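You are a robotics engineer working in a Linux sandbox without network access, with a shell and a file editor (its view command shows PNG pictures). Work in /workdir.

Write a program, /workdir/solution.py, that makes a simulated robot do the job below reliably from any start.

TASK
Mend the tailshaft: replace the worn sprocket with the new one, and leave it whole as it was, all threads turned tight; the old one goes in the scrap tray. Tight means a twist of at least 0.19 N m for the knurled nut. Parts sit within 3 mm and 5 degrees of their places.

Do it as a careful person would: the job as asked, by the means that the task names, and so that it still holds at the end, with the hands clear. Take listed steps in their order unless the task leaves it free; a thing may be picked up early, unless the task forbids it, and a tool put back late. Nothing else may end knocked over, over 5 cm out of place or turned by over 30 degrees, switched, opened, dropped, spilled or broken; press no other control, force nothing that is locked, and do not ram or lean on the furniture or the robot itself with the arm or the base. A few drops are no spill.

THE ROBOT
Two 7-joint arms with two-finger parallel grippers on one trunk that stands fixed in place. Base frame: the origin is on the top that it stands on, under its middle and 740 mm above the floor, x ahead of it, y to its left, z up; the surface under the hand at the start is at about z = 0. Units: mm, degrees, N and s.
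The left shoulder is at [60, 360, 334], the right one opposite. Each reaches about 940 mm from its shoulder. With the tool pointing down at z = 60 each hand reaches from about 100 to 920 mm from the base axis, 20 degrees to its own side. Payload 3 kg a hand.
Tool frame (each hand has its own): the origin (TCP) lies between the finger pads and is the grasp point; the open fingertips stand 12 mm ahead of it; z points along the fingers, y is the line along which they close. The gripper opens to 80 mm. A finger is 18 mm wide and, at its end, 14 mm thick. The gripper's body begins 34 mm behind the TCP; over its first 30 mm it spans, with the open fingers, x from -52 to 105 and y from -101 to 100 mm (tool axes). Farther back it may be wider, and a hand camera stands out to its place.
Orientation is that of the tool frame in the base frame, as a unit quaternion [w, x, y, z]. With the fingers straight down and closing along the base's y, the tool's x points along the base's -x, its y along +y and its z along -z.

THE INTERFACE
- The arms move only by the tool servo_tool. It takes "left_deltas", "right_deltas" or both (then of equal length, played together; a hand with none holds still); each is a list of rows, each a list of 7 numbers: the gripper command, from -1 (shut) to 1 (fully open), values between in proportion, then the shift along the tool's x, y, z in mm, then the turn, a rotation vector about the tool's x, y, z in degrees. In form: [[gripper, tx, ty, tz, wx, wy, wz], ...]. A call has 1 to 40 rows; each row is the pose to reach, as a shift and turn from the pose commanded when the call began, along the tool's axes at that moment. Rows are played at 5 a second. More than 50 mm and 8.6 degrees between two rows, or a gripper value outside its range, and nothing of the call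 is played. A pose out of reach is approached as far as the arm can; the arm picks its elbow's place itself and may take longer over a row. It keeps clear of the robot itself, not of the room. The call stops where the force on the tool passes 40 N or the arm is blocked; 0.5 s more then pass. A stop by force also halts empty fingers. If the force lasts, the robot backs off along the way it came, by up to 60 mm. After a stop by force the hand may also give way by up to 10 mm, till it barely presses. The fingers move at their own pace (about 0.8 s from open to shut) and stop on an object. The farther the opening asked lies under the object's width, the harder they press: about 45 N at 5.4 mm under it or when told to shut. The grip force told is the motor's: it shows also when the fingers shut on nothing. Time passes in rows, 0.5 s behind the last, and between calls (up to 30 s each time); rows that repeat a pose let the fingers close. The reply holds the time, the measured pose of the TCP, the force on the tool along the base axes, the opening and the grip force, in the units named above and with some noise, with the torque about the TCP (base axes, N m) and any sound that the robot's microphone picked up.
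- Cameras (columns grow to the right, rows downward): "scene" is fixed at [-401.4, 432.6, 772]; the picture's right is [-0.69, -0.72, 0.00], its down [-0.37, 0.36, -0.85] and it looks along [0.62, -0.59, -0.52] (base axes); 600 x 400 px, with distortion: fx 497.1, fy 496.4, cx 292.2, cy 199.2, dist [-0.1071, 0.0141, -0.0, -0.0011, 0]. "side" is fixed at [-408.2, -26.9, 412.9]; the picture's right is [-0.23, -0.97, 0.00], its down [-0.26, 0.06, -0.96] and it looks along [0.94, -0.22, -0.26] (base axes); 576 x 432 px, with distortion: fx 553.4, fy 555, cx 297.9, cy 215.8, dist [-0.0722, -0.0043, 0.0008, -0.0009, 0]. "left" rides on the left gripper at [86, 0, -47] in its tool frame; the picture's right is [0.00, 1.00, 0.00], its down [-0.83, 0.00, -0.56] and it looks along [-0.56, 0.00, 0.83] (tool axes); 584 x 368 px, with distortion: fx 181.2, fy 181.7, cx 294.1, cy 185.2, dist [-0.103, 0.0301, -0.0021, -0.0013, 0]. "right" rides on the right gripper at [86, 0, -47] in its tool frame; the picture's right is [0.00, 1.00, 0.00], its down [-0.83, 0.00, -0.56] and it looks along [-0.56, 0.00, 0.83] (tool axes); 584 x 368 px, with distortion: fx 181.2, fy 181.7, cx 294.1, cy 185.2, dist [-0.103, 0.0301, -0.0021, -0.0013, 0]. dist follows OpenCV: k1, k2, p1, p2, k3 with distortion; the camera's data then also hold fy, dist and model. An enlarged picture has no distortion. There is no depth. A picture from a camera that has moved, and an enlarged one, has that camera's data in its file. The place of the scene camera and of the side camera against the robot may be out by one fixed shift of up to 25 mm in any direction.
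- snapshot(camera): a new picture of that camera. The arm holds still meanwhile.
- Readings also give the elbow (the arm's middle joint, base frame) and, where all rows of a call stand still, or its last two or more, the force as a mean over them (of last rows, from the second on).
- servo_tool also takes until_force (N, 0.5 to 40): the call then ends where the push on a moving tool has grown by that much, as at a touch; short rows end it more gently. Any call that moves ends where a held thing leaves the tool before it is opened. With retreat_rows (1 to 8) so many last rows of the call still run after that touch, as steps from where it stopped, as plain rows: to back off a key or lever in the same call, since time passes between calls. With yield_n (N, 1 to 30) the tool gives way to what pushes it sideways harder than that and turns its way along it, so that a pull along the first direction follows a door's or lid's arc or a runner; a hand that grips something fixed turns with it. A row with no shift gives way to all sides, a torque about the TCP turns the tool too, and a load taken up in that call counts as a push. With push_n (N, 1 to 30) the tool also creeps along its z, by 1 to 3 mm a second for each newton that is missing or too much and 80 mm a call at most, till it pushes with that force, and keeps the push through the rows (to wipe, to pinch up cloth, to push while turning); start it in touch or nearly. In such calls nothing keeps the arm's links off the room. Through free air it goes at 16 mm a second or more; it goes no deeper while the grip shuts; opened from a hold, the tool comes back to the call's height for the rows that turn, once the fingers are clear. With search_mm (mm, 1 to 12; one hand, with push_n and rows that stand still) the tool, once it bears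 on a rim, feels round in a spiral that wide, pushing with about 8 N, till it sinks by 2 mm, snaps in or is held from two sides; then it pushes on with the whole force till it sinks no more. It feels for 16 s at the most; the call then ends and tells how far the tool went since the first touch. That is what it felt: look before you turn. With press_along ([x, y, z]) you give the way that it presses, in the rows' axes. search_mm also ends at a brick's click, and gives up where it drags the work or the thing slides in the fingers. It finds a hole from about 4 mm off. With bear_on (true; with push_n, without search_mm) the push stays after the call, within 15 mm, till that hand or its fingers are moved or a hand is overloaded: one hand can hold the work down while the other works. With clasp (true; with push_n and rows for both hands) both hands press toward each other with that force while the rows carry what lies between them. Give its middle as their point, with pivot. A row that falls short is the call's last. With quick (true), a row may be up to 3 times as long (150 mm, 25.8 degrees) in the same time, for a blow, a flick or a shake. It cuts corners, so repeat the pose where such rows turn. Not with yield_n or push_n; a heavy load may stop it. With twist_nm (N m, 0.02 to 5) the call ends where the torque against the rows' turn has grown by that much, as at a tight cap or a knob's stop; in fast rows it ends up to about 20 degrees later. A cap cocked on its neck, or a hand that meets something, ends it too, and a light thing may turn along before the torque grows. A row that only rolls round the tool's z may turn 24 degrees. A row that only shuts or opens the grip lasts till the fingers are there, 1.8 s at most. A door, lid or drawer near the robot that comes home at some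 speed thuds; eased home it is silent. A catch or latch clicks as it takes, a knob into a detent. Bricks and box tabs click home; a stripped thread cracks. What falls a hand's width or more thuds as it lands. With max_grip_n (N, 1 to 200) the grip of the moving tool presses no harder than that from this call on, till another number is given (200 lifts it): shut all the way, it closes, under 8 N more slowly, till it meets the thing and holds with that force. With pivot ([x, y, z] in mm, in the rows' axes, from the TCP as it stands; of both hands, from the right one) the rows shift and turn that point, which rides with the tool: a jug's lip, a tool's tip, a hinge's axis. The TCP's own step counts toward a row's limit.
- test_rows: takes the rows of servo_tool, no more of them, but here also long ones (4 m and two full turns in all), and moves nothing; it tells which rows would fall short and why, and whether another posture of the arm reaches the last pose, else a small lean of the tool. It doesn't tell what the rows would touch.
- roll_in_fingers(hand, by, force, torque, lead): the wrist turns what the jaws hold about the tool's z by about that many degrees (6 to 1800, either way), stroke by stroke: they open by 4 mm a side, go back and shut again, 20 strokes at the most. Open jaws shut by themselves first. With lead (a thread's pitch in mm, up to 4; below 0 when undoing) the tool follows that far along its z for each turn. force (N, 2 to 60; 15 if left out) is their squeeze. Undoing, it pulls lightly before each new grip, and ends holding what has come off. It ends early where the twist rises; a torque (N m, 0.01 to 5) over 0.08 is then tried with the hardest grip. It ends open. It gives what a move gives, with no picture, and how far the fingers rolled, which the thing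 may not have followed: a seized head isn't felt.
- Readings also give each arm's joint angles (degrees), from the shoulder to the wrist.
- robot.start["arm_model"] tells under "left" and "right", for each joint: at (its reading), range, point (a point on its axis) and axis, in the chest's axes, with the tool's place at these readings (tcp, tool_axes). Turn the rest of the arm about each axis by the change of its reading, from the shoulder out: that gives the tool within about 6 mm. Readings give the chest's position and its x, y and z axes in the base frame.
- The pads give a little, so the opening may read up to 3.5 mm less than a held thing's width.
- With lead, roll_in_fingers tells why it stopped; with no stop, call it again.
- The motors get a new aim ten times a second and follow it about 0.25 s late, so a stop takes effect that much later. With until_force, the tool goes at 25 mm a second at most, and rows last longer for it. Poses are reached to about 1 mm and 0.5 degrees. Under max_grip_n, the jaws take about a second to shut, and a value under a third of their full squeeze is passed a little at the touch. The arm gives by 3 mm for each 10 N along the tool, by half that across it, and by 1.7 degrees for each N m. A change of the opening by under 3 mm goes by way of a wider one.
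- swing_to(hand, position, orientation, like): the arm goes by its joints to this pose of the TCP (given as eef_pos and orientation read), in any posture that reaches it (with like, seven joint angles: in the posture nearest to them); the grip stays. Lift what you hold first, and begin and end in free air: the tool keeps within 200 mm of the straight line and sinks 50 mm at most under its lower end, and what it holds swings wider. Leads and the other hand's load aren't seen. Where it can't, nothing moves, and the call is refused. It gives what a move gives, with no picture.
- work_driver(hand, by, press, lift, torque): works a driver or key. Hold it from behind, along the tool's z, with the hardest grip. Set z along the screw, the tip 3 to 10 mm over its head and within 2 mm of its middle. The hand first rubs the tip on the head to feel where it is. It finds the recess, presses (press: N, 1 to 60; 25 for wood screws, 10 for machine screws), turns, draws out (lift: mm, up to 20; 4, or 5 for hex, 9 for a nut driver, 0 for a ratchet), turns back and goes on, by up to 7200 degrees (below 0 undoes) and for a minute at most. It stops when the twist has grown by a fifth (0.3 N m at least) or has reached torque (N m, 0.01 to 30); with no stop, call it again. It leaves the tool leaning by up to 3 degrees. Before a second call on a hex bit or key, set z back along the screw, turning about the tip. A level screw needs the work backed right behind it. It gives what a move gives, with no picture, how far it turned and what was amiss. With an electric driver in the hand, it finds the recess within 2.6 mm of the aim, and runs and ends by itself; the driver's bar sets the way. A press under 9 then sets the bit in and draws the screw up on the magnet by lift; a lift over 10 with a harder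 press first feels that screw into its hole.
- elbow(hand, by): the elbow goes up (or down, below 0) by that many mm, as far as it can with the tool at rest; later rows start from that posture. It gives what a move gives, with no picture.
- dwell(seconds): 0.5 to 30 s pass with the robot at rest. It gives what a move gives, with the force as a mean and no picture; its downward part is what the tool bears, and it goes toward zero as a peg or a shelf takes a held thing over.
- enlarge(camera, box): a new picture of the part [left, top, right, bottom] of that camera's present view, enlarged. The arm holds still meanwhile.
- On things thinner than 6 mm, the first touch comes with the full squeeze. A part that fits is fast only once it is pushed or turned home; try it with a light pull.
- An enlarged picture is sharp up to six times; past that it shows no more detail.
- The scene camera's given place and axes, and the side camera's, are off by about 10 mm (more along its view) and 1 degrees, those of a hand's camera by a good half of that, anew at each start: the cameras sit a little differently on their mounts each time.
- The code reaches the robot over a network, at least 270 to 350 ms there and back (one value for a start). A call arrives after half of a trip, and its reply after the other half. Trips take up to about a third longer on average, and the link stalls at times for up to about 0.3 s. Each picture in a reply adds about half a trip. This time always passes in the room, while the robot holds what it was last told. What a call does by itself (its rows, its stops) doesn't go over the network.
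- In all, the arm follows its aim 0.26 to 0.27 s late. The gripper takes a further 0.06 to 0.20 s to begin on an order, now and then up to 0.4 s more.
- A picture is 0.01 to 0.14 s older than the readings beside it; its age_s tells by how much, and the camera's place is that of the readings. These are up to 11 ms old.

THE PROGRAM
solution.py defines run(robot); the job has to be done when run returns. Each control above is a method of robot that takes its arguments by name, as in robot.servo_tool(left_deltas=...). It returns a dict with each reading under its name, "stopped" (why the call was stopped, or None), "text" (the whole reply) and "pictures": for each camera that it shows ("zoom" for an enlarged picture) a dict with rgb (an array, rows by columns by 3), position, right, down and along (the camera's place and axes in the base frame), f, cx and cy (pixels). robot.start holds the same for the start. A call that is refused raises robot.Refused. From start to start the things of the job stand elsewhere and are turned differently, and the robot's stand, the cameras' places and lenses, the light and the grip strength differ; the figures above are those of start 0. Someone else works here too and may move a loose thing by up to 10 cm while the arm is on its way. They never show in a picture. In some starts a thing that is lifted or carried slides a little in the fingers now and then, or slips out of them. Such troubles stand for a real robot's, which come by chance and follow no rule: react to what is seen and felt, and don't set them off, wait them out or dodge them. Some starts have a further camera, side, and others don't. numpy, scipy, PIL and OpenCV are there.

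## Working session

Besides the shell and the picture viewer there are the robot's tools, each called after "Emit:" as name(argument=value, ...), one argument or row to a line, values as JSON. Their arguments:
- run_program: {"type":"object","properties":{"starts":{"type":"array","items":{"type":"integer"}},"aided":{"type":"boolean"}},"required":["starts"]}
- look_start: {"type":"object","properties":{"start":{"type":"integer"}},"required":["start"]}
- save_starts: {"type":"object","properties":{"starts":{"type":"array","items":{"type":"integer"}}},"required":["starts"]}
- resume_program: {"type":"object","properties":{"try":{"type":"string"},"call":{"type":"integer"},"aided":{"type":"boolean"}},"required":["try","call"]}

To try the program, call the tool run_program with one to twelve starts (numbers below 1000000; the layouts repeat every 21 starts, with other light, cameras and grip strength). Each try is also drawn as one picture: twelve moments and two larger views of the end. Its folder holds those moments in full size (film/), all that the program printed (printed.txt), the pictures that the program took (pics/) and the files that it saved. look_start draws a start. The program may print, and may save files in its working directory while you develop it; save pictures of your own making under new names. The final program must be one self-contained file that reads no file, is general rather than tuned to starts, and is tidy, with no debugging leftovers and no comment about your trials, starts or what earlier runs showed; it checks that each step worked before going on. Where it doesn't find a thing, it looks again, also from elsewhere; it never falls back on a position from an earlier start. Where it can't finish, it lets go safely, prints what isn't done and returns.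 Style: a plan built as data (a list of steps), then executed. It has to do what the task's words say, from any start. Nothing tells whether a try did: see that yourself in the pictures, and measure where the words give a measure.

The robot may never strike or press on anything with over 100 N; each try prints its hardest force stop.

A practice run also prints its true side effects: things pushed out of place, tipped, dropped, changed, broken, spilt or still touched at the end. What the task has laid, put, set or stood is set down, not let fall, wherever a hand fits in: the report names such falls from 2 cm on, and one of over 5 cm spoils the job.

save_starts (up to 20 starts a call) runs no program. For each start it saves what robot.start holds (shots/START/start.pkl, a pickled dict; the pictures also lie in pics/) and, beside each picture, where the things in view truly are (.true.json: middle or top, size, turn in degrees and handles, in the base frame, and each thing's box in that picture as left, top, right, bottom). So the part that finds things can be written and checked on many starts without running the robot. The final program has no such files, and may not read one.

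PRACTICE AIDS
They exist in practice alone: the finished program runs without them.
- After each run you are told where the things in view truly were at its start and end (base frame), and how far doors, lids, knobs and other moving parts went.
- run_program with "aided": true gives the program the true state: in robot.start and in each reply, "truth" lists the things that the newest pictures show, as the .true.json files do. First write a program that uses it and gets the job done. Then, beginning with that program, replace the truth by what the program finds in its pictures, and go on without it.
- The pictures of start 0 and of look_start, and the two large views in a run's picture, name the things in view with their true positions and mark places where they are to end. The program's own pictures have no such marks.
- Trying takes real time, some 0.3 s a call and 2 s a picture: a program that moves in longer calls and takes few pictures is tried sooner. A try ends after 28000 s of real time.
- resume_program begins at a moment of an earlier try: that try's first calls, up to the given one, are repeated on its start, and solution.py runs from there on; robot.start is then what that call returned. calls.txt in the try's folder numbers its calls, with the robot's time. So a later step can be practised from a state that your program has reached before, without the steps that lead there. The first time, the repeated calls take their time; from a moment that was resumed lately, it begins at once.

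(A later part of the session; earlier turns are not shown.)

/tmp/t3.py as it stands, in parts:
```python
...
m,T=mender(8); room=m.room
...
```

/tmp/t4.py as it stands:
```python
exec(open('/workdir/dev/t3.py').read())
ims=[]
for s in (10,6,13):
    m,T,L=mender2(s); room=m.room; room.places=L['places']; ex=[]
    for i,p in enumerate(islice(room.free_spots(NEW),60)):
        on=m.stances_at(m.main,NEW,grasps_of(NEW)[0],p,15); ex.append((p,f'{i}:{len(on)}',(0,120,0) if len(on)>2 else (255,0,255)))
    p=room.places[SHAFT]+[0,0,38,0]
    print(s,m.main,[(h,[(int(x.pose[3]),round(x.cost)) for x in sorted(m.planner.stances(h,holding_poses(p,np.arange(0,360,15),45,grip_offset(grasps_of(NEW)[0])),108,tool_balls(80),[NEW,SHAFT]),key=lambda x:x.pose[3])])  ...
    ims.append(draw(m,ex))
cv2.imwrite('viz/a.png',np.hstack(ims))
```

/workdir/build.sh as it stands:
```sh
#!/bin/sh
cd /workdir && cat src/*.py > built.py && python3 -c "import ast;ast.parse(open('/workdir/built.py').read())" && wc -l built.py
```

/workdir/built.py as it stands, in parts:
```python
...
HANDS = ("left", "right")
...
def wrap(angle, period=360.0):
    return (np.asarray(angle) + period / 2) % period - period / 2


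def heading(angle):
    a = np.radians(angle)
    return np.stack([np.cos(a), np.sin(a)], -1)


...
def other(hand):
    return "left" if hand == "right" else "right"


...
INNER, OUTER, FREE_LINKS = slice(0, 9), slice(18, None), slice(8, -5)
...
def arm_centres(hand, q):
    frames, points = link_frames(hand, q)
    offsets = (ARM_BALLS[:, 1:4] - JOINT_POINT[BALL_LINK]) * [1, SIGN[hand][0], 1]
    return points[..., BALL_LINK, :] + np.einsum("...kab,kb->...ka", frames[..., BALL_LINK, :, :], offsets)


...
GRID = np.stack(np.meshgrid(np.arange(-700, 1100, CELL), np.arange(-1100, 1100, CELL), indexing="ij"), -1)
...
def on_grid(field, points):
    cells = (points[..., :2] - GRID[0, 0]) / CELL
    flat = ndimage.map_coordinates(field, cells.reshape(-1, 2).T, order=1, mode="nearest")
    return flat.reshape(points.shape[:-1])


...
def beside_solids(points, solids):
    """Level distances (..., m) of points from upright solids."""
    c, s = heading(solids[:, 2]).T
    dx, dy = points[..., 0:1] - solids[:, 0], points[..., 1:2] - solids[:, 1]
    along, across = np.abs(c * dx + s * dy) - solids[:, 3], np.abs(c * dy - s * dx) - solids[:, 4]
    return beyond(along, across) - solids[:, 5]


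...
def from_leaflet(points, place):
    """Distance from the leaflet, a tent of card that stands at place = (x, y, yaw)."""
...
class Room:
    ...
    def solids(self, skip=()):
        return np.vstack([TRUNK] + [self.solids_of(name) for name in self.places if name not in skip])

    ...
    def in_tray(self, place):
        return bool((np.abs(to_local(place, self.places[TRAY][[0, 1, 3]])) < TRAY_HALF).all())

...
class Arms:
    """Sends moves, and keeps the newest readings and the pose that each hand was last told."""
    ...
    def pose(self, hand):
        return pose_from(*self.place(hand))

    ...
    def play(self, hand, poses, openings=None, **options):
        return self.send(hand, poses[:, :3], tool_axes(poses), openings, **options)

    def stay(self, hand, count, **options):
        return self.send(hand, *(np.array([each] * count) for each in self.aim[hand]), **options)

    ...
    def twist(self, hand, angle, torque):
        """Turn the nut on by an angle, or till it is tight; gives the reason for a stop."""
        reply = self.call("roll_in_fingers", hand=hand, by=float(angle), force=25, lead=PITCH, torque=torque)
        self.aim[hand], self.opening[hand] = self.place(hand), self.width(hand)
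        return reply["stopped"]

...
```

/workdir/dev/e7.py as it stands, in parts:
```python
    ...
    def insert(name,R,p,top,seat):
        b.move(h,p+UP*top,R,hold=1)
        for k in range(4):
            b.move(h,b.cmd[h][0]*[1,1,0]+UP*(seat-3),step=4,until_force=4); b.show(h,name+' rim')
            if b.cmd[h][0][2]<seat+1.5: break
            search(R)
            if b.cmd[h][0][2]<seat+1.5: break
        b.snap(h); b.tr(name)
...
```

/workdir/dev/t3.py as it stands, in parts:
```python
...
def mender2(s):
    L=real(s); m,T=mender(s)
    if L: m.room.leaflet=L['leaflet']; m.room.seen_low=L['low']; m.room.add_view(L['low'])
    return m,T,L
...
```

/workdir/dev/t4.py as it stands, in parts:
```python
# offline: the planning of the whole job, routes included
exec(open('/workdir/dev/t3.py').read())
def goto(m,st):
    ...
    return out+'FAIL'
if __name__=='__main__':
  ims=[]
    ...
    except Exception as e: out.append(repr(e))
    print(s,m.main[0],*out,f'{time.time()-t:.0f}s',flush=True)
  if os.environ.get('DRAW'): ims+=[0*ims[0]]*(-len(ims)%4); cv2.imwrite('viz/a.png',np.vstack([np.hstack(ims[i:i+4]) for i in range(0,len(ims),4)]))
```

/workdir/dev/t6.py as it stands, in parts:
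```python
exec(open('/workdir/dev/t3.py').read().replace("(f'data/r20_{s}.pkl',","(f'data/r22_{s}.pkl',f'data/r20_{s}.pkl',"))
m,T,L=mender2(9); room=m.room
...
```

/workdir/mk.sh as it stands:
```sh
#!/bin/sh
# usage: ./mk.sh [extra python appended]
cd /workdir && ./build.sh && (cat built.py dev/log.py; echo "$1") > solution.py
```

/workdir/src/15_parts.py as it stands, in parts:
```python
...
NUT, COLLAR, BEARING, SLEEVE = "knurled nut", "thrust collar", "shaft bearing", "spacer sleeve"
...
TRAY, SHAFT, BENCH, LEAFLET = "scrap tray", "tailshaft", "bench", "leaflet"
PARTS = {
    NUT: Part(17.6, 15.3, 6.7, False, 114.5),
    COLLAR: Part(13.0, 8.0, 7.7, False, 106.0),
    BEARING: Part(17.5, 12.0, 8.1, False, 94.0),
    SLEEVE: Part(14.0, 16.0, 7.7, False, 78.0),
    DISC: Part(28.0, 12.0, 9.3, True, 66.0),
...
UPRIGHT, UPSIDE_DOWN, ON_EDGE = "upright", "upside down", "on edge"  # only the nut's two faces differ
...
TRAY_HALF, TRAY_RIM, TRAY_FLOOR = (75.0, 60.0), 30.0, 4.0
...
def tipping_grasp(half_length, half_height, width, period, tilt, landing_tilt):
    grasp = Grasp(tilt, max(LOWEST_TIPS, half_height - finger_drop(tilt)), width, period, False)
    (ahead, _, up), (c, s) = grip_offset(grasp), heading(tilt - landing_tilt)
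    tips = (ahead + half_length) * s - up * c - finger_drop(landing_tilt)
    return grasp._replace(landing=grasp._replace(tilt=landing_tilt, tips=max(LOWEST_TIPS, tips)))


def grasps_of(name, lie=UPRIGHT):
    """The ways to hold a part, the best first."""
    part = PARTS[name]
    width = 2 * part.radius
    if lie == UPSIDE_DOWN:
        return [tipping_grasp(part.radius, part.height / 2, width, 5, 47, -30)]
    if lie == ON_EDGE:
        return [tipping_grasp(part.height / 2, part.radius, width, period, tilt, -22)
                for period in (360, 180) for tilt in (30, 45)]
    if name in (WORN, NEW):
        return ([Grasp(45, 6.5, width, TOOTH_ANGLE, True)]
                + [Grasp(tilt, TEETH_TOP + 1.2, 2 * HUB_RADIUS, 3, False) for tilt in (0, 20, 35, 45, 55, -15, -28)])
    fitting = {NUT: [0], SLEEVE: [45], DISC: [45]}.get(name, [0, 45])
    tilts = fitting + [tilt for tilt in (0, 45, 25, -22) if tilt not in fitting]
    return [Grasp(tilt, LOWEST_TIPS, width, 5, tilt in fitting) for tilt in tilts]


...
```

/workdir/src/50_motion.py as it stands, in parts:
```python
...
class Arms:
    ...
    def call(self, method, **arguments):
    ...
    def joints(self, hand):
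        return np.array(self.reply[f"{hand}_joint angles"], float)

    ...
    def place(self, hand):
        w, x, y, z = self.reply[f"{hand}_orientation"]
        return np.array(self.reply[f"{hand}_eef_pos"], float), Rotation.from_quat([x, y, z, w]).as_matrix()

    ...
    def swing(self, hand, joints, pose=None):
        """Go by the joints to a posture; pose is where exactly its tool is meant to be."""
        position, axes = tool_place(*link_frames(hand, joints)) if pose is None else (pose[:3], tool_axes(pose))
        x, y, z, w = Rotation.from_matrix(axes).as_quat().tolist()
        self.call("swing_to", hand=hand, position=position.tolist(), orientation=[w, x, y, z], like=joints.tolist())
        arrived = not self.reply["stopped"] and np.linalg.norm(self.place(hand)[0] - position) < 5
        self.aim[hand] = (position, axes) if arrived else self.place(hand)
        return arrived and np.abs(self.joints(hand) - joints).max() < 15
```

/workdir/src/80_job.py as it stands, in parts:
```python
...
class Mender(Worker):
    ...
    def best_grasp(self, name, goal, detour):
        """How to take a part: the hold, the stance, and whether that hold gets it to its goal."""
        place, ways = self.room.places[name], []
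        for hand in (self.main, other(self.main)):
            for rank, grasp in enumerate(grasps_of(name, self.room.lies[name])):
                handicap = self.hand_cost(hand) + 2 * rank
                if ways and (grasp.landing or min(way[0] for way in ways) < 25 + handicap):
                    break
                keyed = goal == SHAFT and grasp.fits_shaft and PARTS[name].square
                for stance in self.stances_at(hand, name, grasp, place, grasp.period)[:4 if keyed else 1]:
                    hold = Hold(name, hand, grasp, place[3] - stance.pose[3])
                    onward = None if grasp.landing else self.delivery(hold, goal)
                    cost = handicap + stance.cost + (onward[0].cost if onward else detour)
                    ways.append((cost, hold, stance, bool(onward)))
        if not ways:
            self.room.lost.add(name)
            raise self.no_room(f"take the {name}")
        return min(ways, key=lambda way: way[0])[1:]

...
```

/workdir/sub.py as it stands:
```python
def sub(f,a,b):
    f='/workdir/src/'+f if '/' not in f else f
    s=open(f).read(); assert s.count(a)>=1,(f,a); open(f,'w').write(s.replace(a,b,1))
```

```bash
cd /workdir && python3 - <<'E'
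import sys; sys.path.insert(0,'/workdir')
from sub import sub
sub('50_motion.py','''        """Go by the joints to a posture; pose is where exactly its tool is meant to be."""''','''        """Go by the joints to a posture, in shorter legs if need be; pose is where exactly its tool is meant to be."""''')
sub('50_motion.py','''        self.call("swing_to", hand=hand, position=position.tolist(), orientation=[w, x, y, z], like=joints.tolist())
        arrived = not self.reply["stopped"] and np.linalg.norm(self.place(hand)[0] - position) < 5
        self.aim[hand] = (position, axes) if arrived else self.place(hand)
        return arrived and np.abs(self.joints(hand) - joints).max() < 15
''','''        try:
            self.call("swing_to", hand=hand, position=position.tolist(), orientation=[w, x, y, z], like=joints.tolist())
        except Refusal:
            if np.abs(joints - self.joints(hand)).max() < 8:
                raise
            return self.swing(hand, (self.joints(hand) + joints) / 2) and self.swing(hand, joints, pose)
        arrived = not self.reply["stopped"] and np.linalg.norm(self.place(hand)[0] - position) < 5
        self.aim[hand] = (position, axes) if arrived else self.place(hand)
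        found, meant = arm_centres(hand, np.array([self.joints(hand), joints]))[:, FREE_LINKS]
        return arrived and np.linalg.norm(found - meant, axis=1).max() < 40
''')
sub('15_parts.py','''    """The ways to hold a part, the best first."""
    part = PARTS[name]
    width = 2 * part.radius
    if lie == UPSIDE_DOWN:
        return [tipping_grasp(part.radius, part.height / 2, width, 5, 47, -30)]
    if lie == ON_EDGE:
        return [tipping_grasp(part.height / 2, part.radius, width, period, tilt, -22)
                for period in (360, 180) for tilt in (30, 45)]
''','''    """The ways to hold a part, the best first. One that cannot be tipped over where it lies is moved as it is."""
    part = PARTS[name]
    width = 2 * part.radius
    if lie == UPSIDE_DOWN:
        return ([tipping_grasp(part.radius, part.height / 2, width, 5, 47, -30)]
                + [grasp._replace(fits_shaft=False) for grasp in grasps_of(name)])
    if lie == ON_EDGE:
        return [tipping_grasp(part.height / 2, part.radius, width, period, tilt, landing) for period, tilt, landing in
                ((360, 30, -22), (360, 45, -22), (180, 30, -22), (180, 45, -22), (180, 15, -30), (180, 0, -30))]
''')
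sub('80_job.py','''                if ways and (grasp.landing or min(way[0] for way in ways) < 25 + handicap):''','''                if ways and (lie != UPRIGHT or min(way[0] for way in ways) < 25 + handicap):''')
sub('80_job.py','''        place, ways = self.room.places[name], []
        for hand in (self.main, other(self.main)):
            for rank, grasp in enumerate(grasps_of(name, self.room.lies[name])):''','''        place, lie, ways = self.room.places[name], self.room.lies[name], []
        for hand in (self.main, other(self.main)):
            for rank, grasp in enumerate(grasps_of(name, lie)):''')
E
./mk.sh "JPG=1"; cat > dev/t7.py <<'E'
# offline: a dropped part at random places, in each lie: can it be brought back to the shaft?
exec(open('/workdir/dev/t4.py').read().split("if __name__")[0].replace("exec(open('/workdir/dev/t3.py').read())","""exec(open('/workdir/dev/t3.py').read().replace("(f'data/r20_{s}.pkl',","(f'data/r22_{s}.pkl',f'data/r20_{s}.pkl',"))"""))
rng=np.random.default_rng(3)
for s in map(int,sys.argv[1:]):
    t=time.time(); m,T,L=mender2(s); room=m.room; out=[]; S=room.places[SHAFT]; k=0
    free=beside_solids(GRID,room.solids([NUT])).min(-1)
    while k<10:
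        p=S+[*(rng.uniform(50,220)*heading(rng.uniform(0,360))),0,rng.uniform(0,360)]
        if s==15 and k==0: p=np.array([350,-191,0,0.])
        if on_grid(free,p[None,:3])[0]<19 or room.leaflet is not None and from_leaflet(p[:3],room.leaflet)<19 or on_grid(room.off_bench,p[None,:3])[0]>-20: continue
        k+=1; p[2]=TRAY_FLOOR*room.in_tray(p); res=''
        for lie in (UPRIGHT,UPSIDE_DOWN,ON_EDGE):
            room.places[NUT]=p; room.lies[NUT]=lie
            try: hold,st,direct=m.best_grasp(NUT,BENCH,45); res+='t' if hold.grasp.landing else '.'
            except Trouble: res+='X'
        out.append(res+(str(p[:2].round().astype(int).tolist()) if 'X' in res else ''))
    print(s,m.main[0],S[:2],*out,f'{time.time()-t:.0f}s',flush=True)
E
(timeout 550 python3 dev/t7.py 15 1 2 5 7 > /tmp/a.txt 2>&1 & timeout 550 python3 dev/t7.py 9 11 12 19 0 > /tmp/b.txt 2>&1; wait); cat /tmp/a.txt /tmp/b.txt
```

```text
1750 built.py
15 l [ 223. -202.] ..t ..X[347, -119] ..t ..X[178, -40] ..X[158, 4] ..t ..t ..X[294, -352] .tt XXX[199, -273] 5s
1 l [215.   0.] .tt .tt .tt .tt .tt .tX[269, -67] XXX[115, 5] .tt ..X[135, -143] .tt 3s
2 l [ 152. -131.] ..X[191, 3] XXX[67, -52] XXX[84, -36] ..X[262, -58] .tX[-39, -211] ..X[267, -308] XXX[79, -21] XXX[91, 3] XXX[121, -243] ..X[74, -137] 5s
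5 l [ 215. -100.] ..t .tX[223, 108] ..t .tt ..X[156, -205] .tt .tX[404, -35] .tt .tt XXX[79, -8] 4s
7 r [215. 100.] XXX[154, 258] .tX[35, 105] .tt XXX[60, 38] ..X[142, -26] XXX[92, -8] .tt XXX[90, -51] .tt XXX[51, 218] 3s
9 l [131.  11.] ..t XXX[77, 55] XXX[86, 219] .tX[86, 173] .tX[-42, -92] ..t .tt ..t .tX[173, -65] .tt 8s
11 r [223. 202.] .tX[352, 78] .tX[192, 398] .tt .tt .tX[269, 24] .tX[320, 259] .tt .tt .tt .tt 5s
12 l [165. -50.] .tt XXX[94, -41] .tt XXX[80, 29] XXX[97, 45] .tt ..X[-26, -130] ..t ..t .tX[92, 60] 4s
19 l [215. -50.] .tt .tt XXX[137, -56] ..t .tt XXX[163, 32] .tt ..t .tt .tt 3s
0 l [ 223. -202.] .tX[364, -194] ..X[87, -110] .tt .tt ..t ..X[151, -111] ..t .tX[59, -84] XXX[161, -299] XXX[152, -314] 4s
```

```bash
cd /workdir && grep "roll_in" runs/022_start*/log.txt | sed 's/runs.022_//; s/log.txt//; s/roll_in_fingers//; s/force=25 lead=1.75//; s/  */ /g' | cut -c1-230; cat built.py > solution.py; cat >> solution.py <<'E'

def run(robot):
    a=Arms(robot); h=min(HANDS,key=lambda h:a.pose(h)[2]); p=a.pose(h); print(h,p.round(1))
    a.opening[h]=0; a.stay(h,3,max_grip_n=60); p=a.pose(h); a.aim[h]=a.place(h)
    def nut():
        r=a.call('snapshot',camera=h); return [(t['yaw'],t['centre'][2]) for t in r['truth'] if t['name']==NUT]
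    t0=a.call('dwell',seconds=1)[h+'_wrist_torque'][2]; print('w',a.width(h),t0,nut())
    for d in (-.3,-.6,-1,-1.5,0,.3,.6,1,1.5,2,3,4,6,9,13,18):
        a.play(h,np.array([p+[0,0,0,d,0]]*3)); r=a.reply
        print(d,round(float(wrap(a.pose(h)[3]-p[3])),1),'Tz',round(r[h+'_wrist_torque'][2]-t0,2),nut())
E
```

```text
start10/: 705.4 #294 l by=150.0 torque=0.3 [222.5 -201.5 128.1 -36.0 0.1] w 53.8 F [-0.4 0.2 0.3] rolled 150.0 q7 -126 
start10/: 722.5 #296 l by=150.0 torque=0.3 [222.6 -201.3 127.9 86.4 0.2] w 53.5 F [-0.6 -0.8 0.1] rolled 21.0 q7 -14 STOP the twist at the wrist rose to the torque asked for 
start11/: 659.7 #284 r by=150.0 torque=0.3 [223.4 201.7 127.6 173.9 -0.1] w 53.9 F [-0.3 -0.6 -0.1] rolled 150.0 q7 81 
start11/: 671.4 #286 r by=150.0 torque=0.3 [223.4 201.5 128.5 174.0 0.0] w 54.2 F [0.4 0.1 0.3] rolled 150.0 q7 83 
start11/: 683.4 #288 r by=150.0 torque=0.3 [224.1 201.2 127.5 173.9 0.1] w 53.5 F [-0.2 0.5 -0.1] rolled 150.0 q7 84 
start11/: 702.1 #290 r by=150.0 torque=0.3 [222.4 201.7 128.2 -53.6 -0.1] w 53.5 F [-0.2 0.3 -0.5] rolled 41.0 q7 -37 STOP the twist at the wrist rose to the torque asked for 
start13/: 741.4 #309 r by=108.0 torque=0.3 [130.7 10.6 129.1 -54.2 0.1] w 54.3 F [0.4 -0.4 -0.4] rolled 108.0 q7 -43 
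start13/: 751.8 #311 r by=108.0 torque=0.3 [131.5 10.0 127.5 -54.0 -0.2] w 54.5 F [0.0 -0.1 -0.3] rolled 108.0 q7 -47 
start13/: 762.4 #313 r by=108.0 torque=0.3 [131.2 10.1 127.7 -53.7 0.1] w 53.8 F [-0.6 -0.9 0.6] rolled 108.0 q7 -48 
start13/: 782.0 #315 r by=108.0 torque=0.3 [131.3 10.7 127.8 22.1 -0.2] w 54.6 F [-0.8 -0.8 0.8] rolled 62.0 q7 -125 STOP the twist at the wrist rose to the torque asked for 
start14/: 673.6 #296 r by=150.0 torque=0.3 [221.5 200.3 129.0 -140.8 -0.1] w 54.4 F [-0.2 -0.2 -0.1] rolled 150.0 q7 41 
start14/: 690.4 #298 r by=150.0 torque=0.3 [223.1 201.2 128.1 -16.0 -0.2] w 54.0 F [0.0 -0.9 -0.3] rolled 11.0 q7 -73 STOP the twist at the wrist rose to the torque asked for 
start16/: 651.9 #293 l by=150.0 torque=0.3 [222.7 -201.4 128.5 -20.9 -0.1] w 54.4 F [0.4 0.0 -1.2] rolled 150.0 q7 -111 
start16/: 670.2 #295 l by=150.0 torque=0.3 [222.9 -202.1 128.1 123.9 0.0] w 54.7 F [0.2 0.0 0.0] rolled 27.0 q7 23 STOP the twist at the wrist rose to the torque asked for 
start17/: 728.1 #325 r by=150.0 torque=0.3 [223.2 201.6 128.9 174.0 -0.1] w 53.6 F [-0.1 0.5 -0.6] rolled 150.0 q7 82 
start17/: 744.5 #327 r by=150.0 torque=0.3 [222.8 201.4 127.4 -62.5 -0.1] w 53.8 F [-0.2 -0.4 0.1] rolled 21.0 q7 -31 STOP the twist at the wrist rose to the torque asked for 
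start2/: 745.4 #310 l by=150.0 torque=0.3 [151.5 -130.1 128.5 -51.1 0.1] w 54.3 F [0.0 0.1 -0.4] rolled 150.0 q7 -125 
start2/: 762.3 #312 l by=150.0 torque=0.3 [151.6 -131.8 127.6 66.6 0.3] w 54.5 F [0.0 0.0 -0.1] rolled 21.0 q7 -20 STOP the twist at the wrist rose to the torque asked for 
start20/: 678.1 #290 l by=150.0 torque=0.3 [223.3 -201.9 128.6 -35.9 0.1] w 54.6 F [-0.3 -0.1 -0.2] rolled 150.0 q7 -125 
start20/: 694.5 #292 l by=150.0 torque=0.3 [222.8 -200.4 128.9 91.5 -0.1] w 54.1 F [0.2 0.1 0.1] rolled 11.0 q7 -8 STOP the twist at the wrist rose to the torque asked for 
start6/: 746.2 #314 l by=150.0 torque=0.3 [223.6 -201.8 128.6 -65.9 -0.1] w 53.6 F [-0.2 0.2 0.5] rolled 150.0 q7 -154 
start6/: 758.4 #316 l by=150.0 torque=0.3 [222.5 -201.4 127.3 -65.8 0.0] w 53.6 F [-0.6 0.4 -0.2] rolled 150.0 q7 -149 
start6/: 776.3 #318 l by=150.0 torque=0.3 [222.7 -201.7 127.9 49.3 -0.2] w 53.5 F [0.3 0.1 0.1] rolled 21.0 q7 -44 STOP the twist at the wrist rose to the torque asked for 
start9/: 855.5 #319 r by=108.0 torque=0.3 [132.4 10.0 128.3 -54.1 -0.2] w 54.3 F [0.7 0.4 0.9] rolled 108.0 q7 -47 
start9/: 872.2 #321 r by=108.0 torque=0.3 [131.0 10.8 128.8 33.8 -0.3] w 54.7 F [-0.7 -0.5 -0.4] rolled 17.0 q7 -135 STOP the twist at the wrist rose to the torque asked for 
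```

Emit:
resume_program(
  try="runs/022_start14",
  call=298,
  aided=true,
)

```text
start 14: the program ran to its end; ended at 728 s after 35 calls; force stops 0; side effects: ts nut is still touched; picture: runs/025_start14/film.png
truly, at the start (base frame, mm): guide disc middle [223.0, 202.0, 32.0], turned -135.0 degrees; new sprocket middle [196.0, 430.0, 14.0], turned -36.0 degrees; guide disc middle [223.0, 202.0, 72.0], turned -135.0 degrees; spacer sleeve middle [223.0, 202.0, 86.0], turned -135.0 degrees; shaft bearing middle [223.0, 202.0, 100.0], turned -135.0 degrees; thrust collar middle [223.0, 202.0, 110.0], turned -135.0 degrees; knurled nut middle [223.0, 202.0, 122.0], turned -135.0 degrees; worn sprocket middle [223.0, 202.0, 52.0], turned -135.0 degrees; scrap tray top [64.0, 164.0, 4.0], turned -141.0 degrees
truly, at the end (base frame, mm): guide disc middle [223.0, 202.0, 32.0], turned -135.0 degrees; new sprocket middle [223.0, 202.0, 52.0], turned -46.0 degrees; guide disc middle [223.0, 201.0, 72.0], turned -135.0 degrees; spacer sleeve middle [223.0, 201.0, 86.0], turned -119.0 degrees; shaft bearing middle [223.0, 201.0, 100.0], turned -150.0 degrees; thrust collar middle [223.0, 201.0, 110.0], turned -165.0 degrees; knurled nut middle [223.0, 202.0, 122.0], turned -45.0 degrees; worn sprocket middle [83.0, 176.0, 18.0], turned 93.0 degrees; scrap tray top [64.0, 164.0, 4.0], turned -141.0 degrees; scrap tray middle [64.0, 164.0, 15.0], turned -141.0 degrees; leaflet middle [490.0, 13.0, 133.0], turned -151.0 degrees
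right [222.9 201.4 128.  -17.9  -0.5]
w 34.4 -0.03 [(-64.0, 122.0)]
-0.3 0.0 Tz -0.02 [(-64.0, 122.0)]
-0.6 0.0 Tz 0.26 [(-64.0, 122.0)]
-1 -0.6 Tz 0.25 [(-64.0, 122.0)]
-1.5 -0.6 Tz 0.27 [(-64.0, 122.0)]
0 -0.5 Tz -0.25 [(-64.0, 122.0)]
0.3 0.0 Tz -0.28 [(-63.0, 122.0)]
0.6 0.0 Tz -0.21 [(-63.0, 122.0)]
1 0.5 Tz -0.29 [(-63.0, 122.0)]
1.5 0.9 Tz -0.31 [(-62.0, 122.0)]
2 1.4 Tz -0.3 [(-62.0, 122.0)]
3 2.7 Tz -0.24 [(-61.0, 122.0)]
4 3.6 Tz -0.32 [(-60.0, 122.0)]
6 5.8 Tz -0.24 [(-58.0, 122.0)]
9 8.7 Tz -0.25 [(-55.0, 122.0)]
13 12.9 Tz -0.14 [(-50.0, 122.0)]
18 18.1 Tz -0.1 [(-45.0, 122.0)]
```

```bash
cd /workdir && ./mk.sh "JPG=1"
```

```text
1750 built.py
```

Emit:
run_program(
  starts=[15,19,21,22,24,25,26,28,29,30,33,39],
  aided=true,
)

```text
start 15: the program ran to its end; ended at 830 s after 362 calls; force stops 0; side effects: none; picture: runs/026_start15/film.png
truly, at the start (base frame, mm): guide disc middle [223.0, -202.0, 32.0], turned -45.0 degrees; new sprocket middle [278.0, -129.0, 14.0], turned 129.0 degrees; guide disc middle [223.0, -202.0, 72.0], turned -45.0 degrees; spacer sleeve middle [223.0, -202.0, 86.0], turned -45.0 degrees; shaft bearing middle [223.0, -202.0, 100.0], turned -45.0 degrees; thrust collar middle [223.0, -202.0, 110.0], turned -45.0 degrees; knurled nut middle [223.0, -202.0, 122.0], turned -45.0 degrees; worn sprocket middle [223.0, -202.0, 52.0], turned -45.0 degrees; scrap tray top [393.0, -329.0, 4.0], turned -74.0 degrees; leaflet middle [476.0, -26.0, 133.0], turned -27.0 degrees; scrap tray middle [393.0, -329.0, 15.0], turned -74.0 degrees
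truly, at the end (base frame, mm): guide disc middle [223.0, -202.0, 32.0], turned -45.0 degrees; new sprocket middle [223.0, -201.0, 52.0], turned 135.0 degrees; guide disc middle [223.0, -202.0, 72.0], turned -45.0 degrees; spacer sleeve middle [223.0, -202.0, 86.0], turned -70.0 degrees; shaft bearing middle [223.0, -202.0, 100.0], turned -50.0 degrees; thrust collar middle [223.0, -201.0, 110.0], turned -53.0 degrees; knurled nut middle [223.0, -202.0, 122.0], turned 102.0 degrees; worn sprocket middle [393.0, -327.0, 18.0], turned 41.0 degrees; scrap tray top [393.0, -329.0, 4.0], turned -74.0 degrees
Trying again, as the hand met something on its way down to the guide disc.
The tailshaft is mended.

start 19: the program ran to its end; ended at 670 s after 282 calls; force stops 1, the hardest at 40 N; side effects: none; picture: runs/026_start19/film.png
truly, at the start (base frame, mm): guide disc middle [215.0, -50.0, 32.0], turned -90.0 degrees; new sprocket middle [205.0, 71.0, 14.0], turned -16.0 degrees; guide disc middle [215.0, -50.0, 72.0], turned -90.0 degrees; spacer sleeve middle [215.0, -50.0, 86.0], turned -90.0 degrees; shaft bearing middle [215.0, -50.0, 100.0], turned -90.0 degrees; thrust collar middle [215.0, -50.0, 110.0], turned -90.0 degrees; knurled nut middle [215.0, -50.0, 122.0], turned -90.0 degrees; worn sprocket middle [215.0, -50.0, 52.0], turned -90.0 degrees; scrap tray top [357.0, -214.0, 4.0], turned -75.0 degrees; leaflet middle [582.0, -100.0, 133.0], turned -89.0 degrees; scrap tray middle [357.0, -214.0, 15.0], turned -75.0 degrees
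truly, at the end (base frame, mm): guide disc middle [215.0, -50.0, 32.0], turned -89.0 degrees; new sprocket middle [215.0, -50.0, 52.0], turned -91.0 degrees; guide disc middle [215.0, -50.0, 72.0], turned -90.0 degrees; spacer sleeve middle [215.0, -50.0, 86.0], turned -85.0 degrees; shaft bearing middle [215.0, -50.0, 100.0], turned 30.0 degrees; thrust collar middle [215.0, -50.0, 110.0], turned -105.0 degrees; knurled nut middle [215.0, -50.0, 122.0], turned -161.0 degrees; worn sprocket middle [364.0, -211.0, 18.0], turned 52.0 degrees; scrap tray top [357.0, -214.0, 4.0], turned -75.0 degrees
The tailshaft is mended.

start 21: the program ran to its end; ended at 720 s after 307 calls; force stops 0; side effects: none; picture: runs/026_start21/film.png
truly, at the start (base frame, mm): guide disc middle [223.0, -202.0, 32.0], turned -45.0 degrees; new sprocket middle [289.0, -107.0, 14.0], turned -156.0 degrees; guide disc middle [223.0, -202.0, 72.0], turned -45.0 degrees; spacer sleeve middle [223.0, -202.0, 86.0], turned -45.0 degrees; shaft bearing middle [223.0, -202.0, 100.0], turned -45.0 degrees; thrust collar middle [223.0, -202.0, 110.0], turned -45.0 degrees; knurled nut middle [223.0, -202.0, 122.0], turned -45.0 degrees; worn sprocket middle [223.0, -202.0, 52.0], turned -45.0 degrees; scrap tray top [370.0, -308.0, 4.0], turned -46.0 degrees; leaflet middle [507.0, 10.0, 133.0], turned -62.0 degrees; scrap tray middle [370.0, -308.0, 15.0], turned -46.0 degrees
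truly, at the end (base frame, mm): guide disc middle [223.0, -202.0, 32.0], turned -46.0 degrees; new sprocket middle [223.0, -202.0, 52.0], turned 135.0 degrees; guide disc middle [223.0, -202.0, 72.0], turned -44.0 degrees; spacer sleeve middle [223.0, -201.0, 86.0], turned -68.0 degrees; shaft bearing middle [223.0, -201.0, 100.0], turned -61.0 degrees; thrust collar middle [223.0, -202.0, 110.0], turned -53.0 degrees; knurled nut middle [223.0, -202.0, 122.0], turned 85.0 degrees; worn sprocket middle [370.0, -306.0, 18.0], turned 25.0 degrees; scrap tray top [370.0, -308.0, 4.0], turned -46.0 degrees
The tailshaft is mended.

start 22: the program ran to its end; ended at 683 s after 282 calls; force stops 0; side effects: none; picture: runs/026_start22/film.png
truly, at the start (base frame, mm): guide disc middle [215.0, 0.0, 32.0], turned -90.0 degrees; new sprocket middle [327.0, 212.0, 14.0], turned -127.0 degrees; guide disc middle [215.0, 0.0, 72.0], turned -90.0 degrees; spacer sleeve middle [215.0, 0.0, 86.0], turned -90.0 degrees; shaft bearing middle [215.0, 0.0, 100.0], turned -90.0 degrees; thrust collar middle [215.0, 0.0, 110.0], turned -90.0 degrees; knurled nut middle [215.0, 0.0, 122.0], turned -90.0 degrees; worn sprocket middle [215.0, 0.0, 52.0], turned -90.0 degrees; scrap tray top [220.0, -212.0, 4.0], turned -101.0 degrees; leaflet middle [555.0, 98.0, 133.0], turned -73.0 degrees; scrap tray middle [220.0, -212.0, 15.0], turned -101.0 degrees
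truly, at the end (base frame, mm): guide disc middle [215.0, 0.0, 32.0], turned -91.0 degrees; new sprocket middle [215.0, 0.0, 52.0], turned -89.0 degrees; guide disc middle [215.0, 0.0, 72.0], turned -90.0 degrees; spacer sleeve middle [215.0, 0.0, 86.0], turned -96.0 degrees; shaft bearing middle [215.0, 0.0, 100.0], turned -75.0 degrees; thrust collar middle [214.0, 0.0, 110.0], turned 60.0 degrees; knurled nut middle [215.0, 0.0, 122.0], turned -47.0 degrees; worn sprocket middle [222.0, -213.0, 18.0], turned -86.0 degrees; scrap tray top [220.0, -212.0, 4.0], turned -101.0 degrees
The tailshaft is mended.

start 24: the program ran to its end; ended at 710 s after 304 calls; force stops 0; side effects: none; picture: runs/026_start24/film.png
truly, at the start (base frame, mm): guide disc middle [223.0, -202.0, 32.0], turned -45.0 degrees; new sprocket middle [143.0, -3.0, 14.0], turned 134.0 degrees; guide disc middle [223.0, -202.0, 72.0], turned -45.0 degrees; spacer sleeve middle [223.0, -202.0, 86.0], turned -45.0 degrees; shaft bearing middle [223.0, -202.0, 100.0], turned -45.0 degrees; thrust collar middle [223.0, -202.0, 110.0], turned -45.0 degrees; knurled nut middle [223.0, -202.0, 122.0], turned -45.0 degrees; worn sprocket middle [223.0, -202.0, 52.0], turned -45.0 degrees; scrap tray top [371.0, -396.0, 4.0], turned -70.0 degrees; leaflet middle [504.0, -107.0, 133.0], turned -41.0 degrees; scrap tray middle [371.0, -396.0, 15.0], turned -70.0 degrees
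truly, at the end (base frame, mm): guide disc middle [223.0, -202.0, 32.0], turned -45.0 degrees; new sprocket middle [222.0, -202.0, 52.0], turned -135.0 degrees; guide disc middle [223.0, -202.0, 72.0], turned -45.0 degrees; spacer sleeve middle [222.0, -202.0, 86.0], turned 7.0 degrees; shaft bearing middle [223.0, -202.0, 100.0], turned -60.0 degrees; thrust collar middle [222.0, -202.0, 110.0], turned 68.0 degrees; knurled nut middle [223.0, -202.0, 122.0], turned 57.0 degrees; worn sprocket middle [368.0, -395.0, 18.0], turned 106.0 degrees; scrap tray top [371.0, -396.0, 4.0], turned -70.0 degrees
The tailshaft is mended.

start 25: the program ran to its end; ended at 841 s after 419 calls; force stops 0; side effects: none; picture: runs/026_start25/film.png
truly, at the start (base frame, mm): guide disc middle [223.0, -202.0, 32.0], turned -45.0 degrees; new sprocket middle [172.0, -96.0, 14.0], turned 105.0 degrees; guide disc middle [223.0, -202.0, 72.0], turned -45.0 degrees; spacer sleeve middle [223.0, -202.0, 86.0], turned -45.0 degrees; shaft bearing middle [223.0, -202.0, 100.0], turned -45.0 degrees; thrust collar middle [223.0, -202.0, 110.0], turned -45.0 degrees; knurled nut middle [223.0, -202.0, 122.0], turned -45.0 degrees; worn sprocket middle [223.0, -202.0, 52.0], turned -45.0 degrees; scrap tray top [383.0, -404.0, 4.0], turned -74.0 degrees; leaflet middle [474.0, -113.0, 133.0], turned -56.0 degrees; scrap tray middle [383.0, -404.0, 15.0], turned -74.0 degrees
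truly, at the end (base frame, mm): guide disc middle [223.0, -201.0, 32.0], turned -45.0 degrees; new sprocket middle [222.0, -201.0, 52.0], turned 45.0 degrees; guide disc middle [223.0, -202.0, 72.0], turned -45.0 degrees; spacer sleeve middle [223.0, -202.0, 86.0], turned -23.0 degrees; shaft bearing middle [223.0, -201.0, 100.0], turned -90.0 degrees; thrust collar middle [223.0, -201.0, 110.0], turned -46.0 degrees; knurled nut middle [223.0, -202.0, 122.0], turned 78.0 degrees; worn sprocket middle [385.0, -402.0, 18.0], turned 121.0 degrees; scrap tray top [383.0, -404.0, 4.0], turned -74.0 degrees
Trying again, as the worn sprocket did not get there.
The tailshaft is mended.

start 26: the program ran to its end; ended at 706 s after 326 calls; force stops 0; side effects: none; picture: runs/026_start26/film.png
truly, at the start (base frame, mm): guide disc middle [215.0, -100.0, 32.0], turned -90.0 degrees; new sprocket middle [200.0, 51.0, 14.0], turned -117.0 degrees; guide disc middle [215.0, -100.0, 72.0], turned -90.0 degrees; spacer sleeve middle [215.0, -100.0, 86.0], turned -90.0 degrees; shaft bearing middle [215.0, -100.0, 100.0], turned -90.0 degrees; thrust collar middle [215.0, -100.0, 110.0], turned -90.0 degrees; knurled nut middle [215.0, -100.0, 122.0], turned -90.0 degrees; worn sprocket middle [215.0, -100.0, 52.0], turned -90.0 degrees; scrap tray top [276.0, -343.0, 4.0], turned -110.0 degrees; leaflet middle [548.0, -15.0, 133.0], turned -92.0 degrees; scrap tray middle [276.0, -343.0, 15.0], turned -110.0 degrees
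truly, at the end (base frame, mm): guide disc middle [215.0, -100.0, 32.0], turned -90.0 degrees; new sprocket middle [215.0, -100.0, 52.0], turned -180.0 degrees; guide disc middle [215.0, -100.0, 72.0], turned -90.0 degrees; spacer sleeve middle [215.0, -100.0, 86.0], turned -105.0 degrees; shaft bearing middle [215.0, -100.0, 100.0], turned -135.0 degrees; thrust collar middle [215.0, -100.0, 110.0], turned 80.0 degrees; knurled nut middle [215.0, -100.0, 122.0], turned 41.0 degrees; worn sprocket middle [274.0, -342.0, 18.0], turned -152.0 degrees; scrap tray top [276.0, -343.0, 4.0], turned -110.0 degrees
Trying again, as the thrust collar has left the fingers.
The tailshaft is mended.

start 28: the program ran to its end; ended at 677 s after 288 calls; force stops 0; side effects: none; picture: runs/026_start28/film.png
truly, at the start (base frame, mm): guide disc middle [215.0, 100.0, 32.0], turned -90.0 degrees; new sprocket middle [107.0, 202.0, 14.0], turned -5.0 degrees; guide disc middle [215.0, 100.0, 72.0], turned -90.0 degrees; spacer sleeve middle [215.0, 100.0, 86.0], turned -90.0 degrees; shaft bearing middle [215.0, 100.0, 100.0], turned -90.0 degrees; thrust collar middle [215.0, 100.0, 110.0], turned -90.0 degrees; knurled nut middle [215.0, 100.0, 122.0], turned -90.0 degrees; worn sprocket middle [215.0, 100.0, 52.0], turned -90.0 degrees; scrap tray top [207.0, -126.0, 4.0], turned -57.0 degrees; leaflet middle [605.0, 53.0, 133.0], turned -79.0 degrees
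truly, at the end (base frame, mm): guide disc middle [215.0, 100.0, 32.0], turned -90.0 degrees; new sprocket middle [215.0, 100.0, 52.0], turned 179.0 degrees; guide disc middle [215.0, 100.0, 72.0], turned -90.0 degrees; spacer sleeve middle [215.0, 100.0, 86.0], turned -94.0 degrees; shaft bearing middle [214.0, 100.0, 100.0], turned -90.0 degrees; thrust collar middle [215.0, 101.0, 110.0], turned -129.0 degrees; knurled nut middle [215.0, 100.0, 122.0], turned 55.0 degrees; worn sprocket middle [210.0, -120.0, 18.0], turned 62.0 degrees; scrap tray top [207.0, -126.0, 4.0], turned -57.0 degrees
The tailshaft is mended.

start 29: the program ran to its end; ended at 753 s after 322 calls; force stops 0; side effects: none; picture: runs/026_start29/film.png
truly, at the start (base frame, mm): guide disc middle [215.0, 0.0, 32.0], turned -90.0 degrees; new sprocket middle [100.0, -24.0, 14.0], turned 89.0 degrees; guide disc middle [215.0, 0.0, 72.0], turned -90.0 degrees; spacer sleeve middle [215.0, 0.0, 86.0], turned -90.0 degrees; shaft bearing middle [215.0, 0.0, 100.0], turned -90.0 degrees; thrust collar middle [215.0, 0.0, 110.0], turned -90.0 degrees; knurled nut middle [215.0, 0.0, 122.0], turned -90.0 degrees; worn sprocket middle [215.0, 0.0, 52.0], turned -90.0 degrees; scrap tray top [269.0, -249.0, 4.0], turned -105.0 degrees; leaflet middle [546.0, -100.0, 133.0], turned -97.0 degrees; scrap tray middle [269.0, -249.0, 15.0], turned -105.0 degrees
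truly, at the end (base frame, mm): guide disc middle [215.0, 0.0, 32.0], turned -90.0 degrees; new sprocket middle [215.0, 0.0, 52.0], turned -180.0 degrees; guide disc middle [215.0, 0.0, 72.0], turned -90.0 degrees; spacer sleeve middle [215.0, 0.0, 86.0], turned -81.0 degrees; shaft bearing middle [215.0, 0.0, 100.0], turned -120.0 degrees; thrust collar middle [215.0, 0.0, 110.0], turned -82.0 degrees; knurled nut middle [215.0, 0.0, 122.0], turned -21.0 degrees; worn sprocket middle [260.0, -249.0, 18.0], turned -134.0 degrees; scrap tray top [269.0, -249.0, 4.0], turned -105.0 degrees
The tailshaft is mended.

start 30: the program ran to its end; ended at 920 s after 432 calls; force stops 0; side effects: none; picture: runs/026_start30/film.png
truly, at the start (base frame, mm): guide disc middle [131.0, 11.0, 32.0], turned 45.0 degrees; new sprocket middle [36.0, -161.0, 14.0], turned -75.0 degrees; guide disc middle [131.0, 11.0, 72.0], turned 45.0 degrees; spacer sleeve middle [131.0, 11.0, 86.0], turned 45.0 degrees; shaft bearing middle [131.0, 11.0, 100.0], turned 45.0 degrees; thrust collar middle [131.0, 11.0, 110.0], turned 45.0 degrees; knurled nut middle [131.0, 11.0, 122.0], turned 45.0 degrees; worn sprocket middle [131.0, 11.0, 52.0], turned 45.0 degrees; scrap tray top [303.0, 79.0, 4.0], turned 81.0 degrees
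truly, at the end (base frame, mm): guide disc middle [131.0, 10.0, 32.0], turned 45.0 degrees; new sprocket middle [131.0, 11.0, 52.0], turned -46.0 degrees; guide disc middle [131.0, 11.0, 72.0], turned 47.0 degrees; spacer sleeve middle [131.0, 10.0, 86.0], turned 0.0 degrees; shaft bearing middle [131.0, 10.0, 100.0], turned 44.0 degrees; thrust collar middle [131.0, 11.0, 110.0], turned -30.0 degrees; knurled nut middle [131.0, 11.0, 122.0], turned 107.0 degrees; worn sprocket middle [299.0, 77.0, 18.0], turned 101.0 degrees; scrap tray top [303.0, 79.0, 4.0], turned 81.0 degrees
Trying again, as the knurled nut has left the fingers.
The tailshaft is mended.

start 33: the program ran to its end; ended at 747 s after 290 calls; force stops 1, the hardest at 40 N; side effects: none; picture: runs/026_start33/film.png
truly, at the start (base frame, mm): guide disc middle [165.0, -50.0, 32.0], turned -90.0 degrees; new sprocket middle [194.0, 171.0, 14.0], turned -16.0 degrees; guide disc middle [165.0, -50.0, 72.0], turned -90.0 degrees; spacer sleeve middle [165.0, -50.0, 86.0], turned -90.0 degrees; shaft bearing middle [165.0, -50.0, 100.0], turned -90.0 degrees; thrust collar middle [165.0, -50.0, 110.0], turned -90.0 degrees; knurled nut middle [165.0, -50.0, 122.0], turned -90.0 degrees; worn sprocket middle [165.0, -50.0, 52.0], turned -90.0 degrees; scrap tray top [272.0, -204.0, 4.0], turned -101.0 degrees; leaflet middle [549.0, -33.0, 133.0], turned -96.0 degrees
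truly, at the end (base frame, mm): guide disc middle [165.0, -50.0, 32.0], turned -90.0 degrees; new sprocket middle [165.0, -50.0, 52.0], turned 0.0 degrees; guide disc middle [165.0, -50.0, 72.0], turned 0.0 degrees; spacer sleeve middle [165.0, -50.0, 86.0], turned -77.0 degrees; shaft bearing middle [165.0, -50.0, 100.0], turned 164.0 degrees; thrust collar middle [164.0, -50.0, 110.0], turned -142.0 degrees; knurled nut middle [165.0, -50.0, 122.0], turned 160.0 degrees; worn sprocket middle [273.0, -200.0, 18.0], turned 17.0 degrees; scrap tray top [272.0, -204.0, 4.0], turned -101.0 degrees
The tailshaft is mended.

start 39: the program ran to its end; ended at 354 s after 158 calls; force stops 0; side effects: none; picture: runs/026_start39/film.png
truly, at the start (base frame, mm): guide disc middle [215.0, 100.0, 32.0], turned -90.0 degrees; new sprocket middle [116.0, 26.0, 14.0], turned -98.0 degrees; guide disc middle [215.0, 100.0, 72.0], turned -90.0 degrees; spacer sleeve middle [215.0, 100.0, 86.0], turned -90.0 degrees; shaft bearing middle [215.0, 100.0, 100.0], turned -90.0 degrees; thrust collar middle [215.0, 100.0, 110.0], turned -90.0 degrees; knurled nut middle [215.0, 100.0, 122.0], turned -90.0 degrees; worn sprocket middle [215.0, 100.0, 52.0], turned -90.0 degrees; scrap tray top [186.0, -164.0, 4.0], turned -78.0 degrees; leaflet middle [585.0, -21.0, 133.0], turned -99.0 degrees
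truly, at the end (base frame, mm): guide disc middle [215.0, 100.0, 32.0], turned -90.0 degrees; new sprocket middle [116.0, 26.0, 14.0], turned -98.0 degrees; guide disc middle [215.0, 100.0, 72.0], turned -90.0 degrees; spacer sleeve middle [215.0, 100.0, 86.0], turned -90.0 degrees; shaft bearing middle [215.0, 100.0, 100.0], turned -90.0 degrees; thrust collar middle [215.0, 100.0, 110.0], turned -90.0 degrees; knurled nut middle [775.0, 613.0, 18.0], turned -121.0 degrees; worn sprocket middle [215.0, 100.0, 52.0], turned -90.0 degrees; scrap tray top [186.0, -164.0, 4.0], turned -78.0 degrees
Trying again, as the knurled nut has left the fingers.
Trying again, as there is no room to take the knurled nut.
Stopped, as no picture shows the knurled nut. Not done: take the knurled nut off; take the thrust collar off; take the shaft bearing off; take the spacer sleeve off; take the guide disc off; lay the worn sprocket in the scrap tray; put the new sprocket on; put the guide disc on; put the spacer sleeve on; put the shaft bearing on; put the thrust collar on; put the knurled nut on; tighten the knurled nut; see that the worn sprocket still lies in the scrap tray.
```

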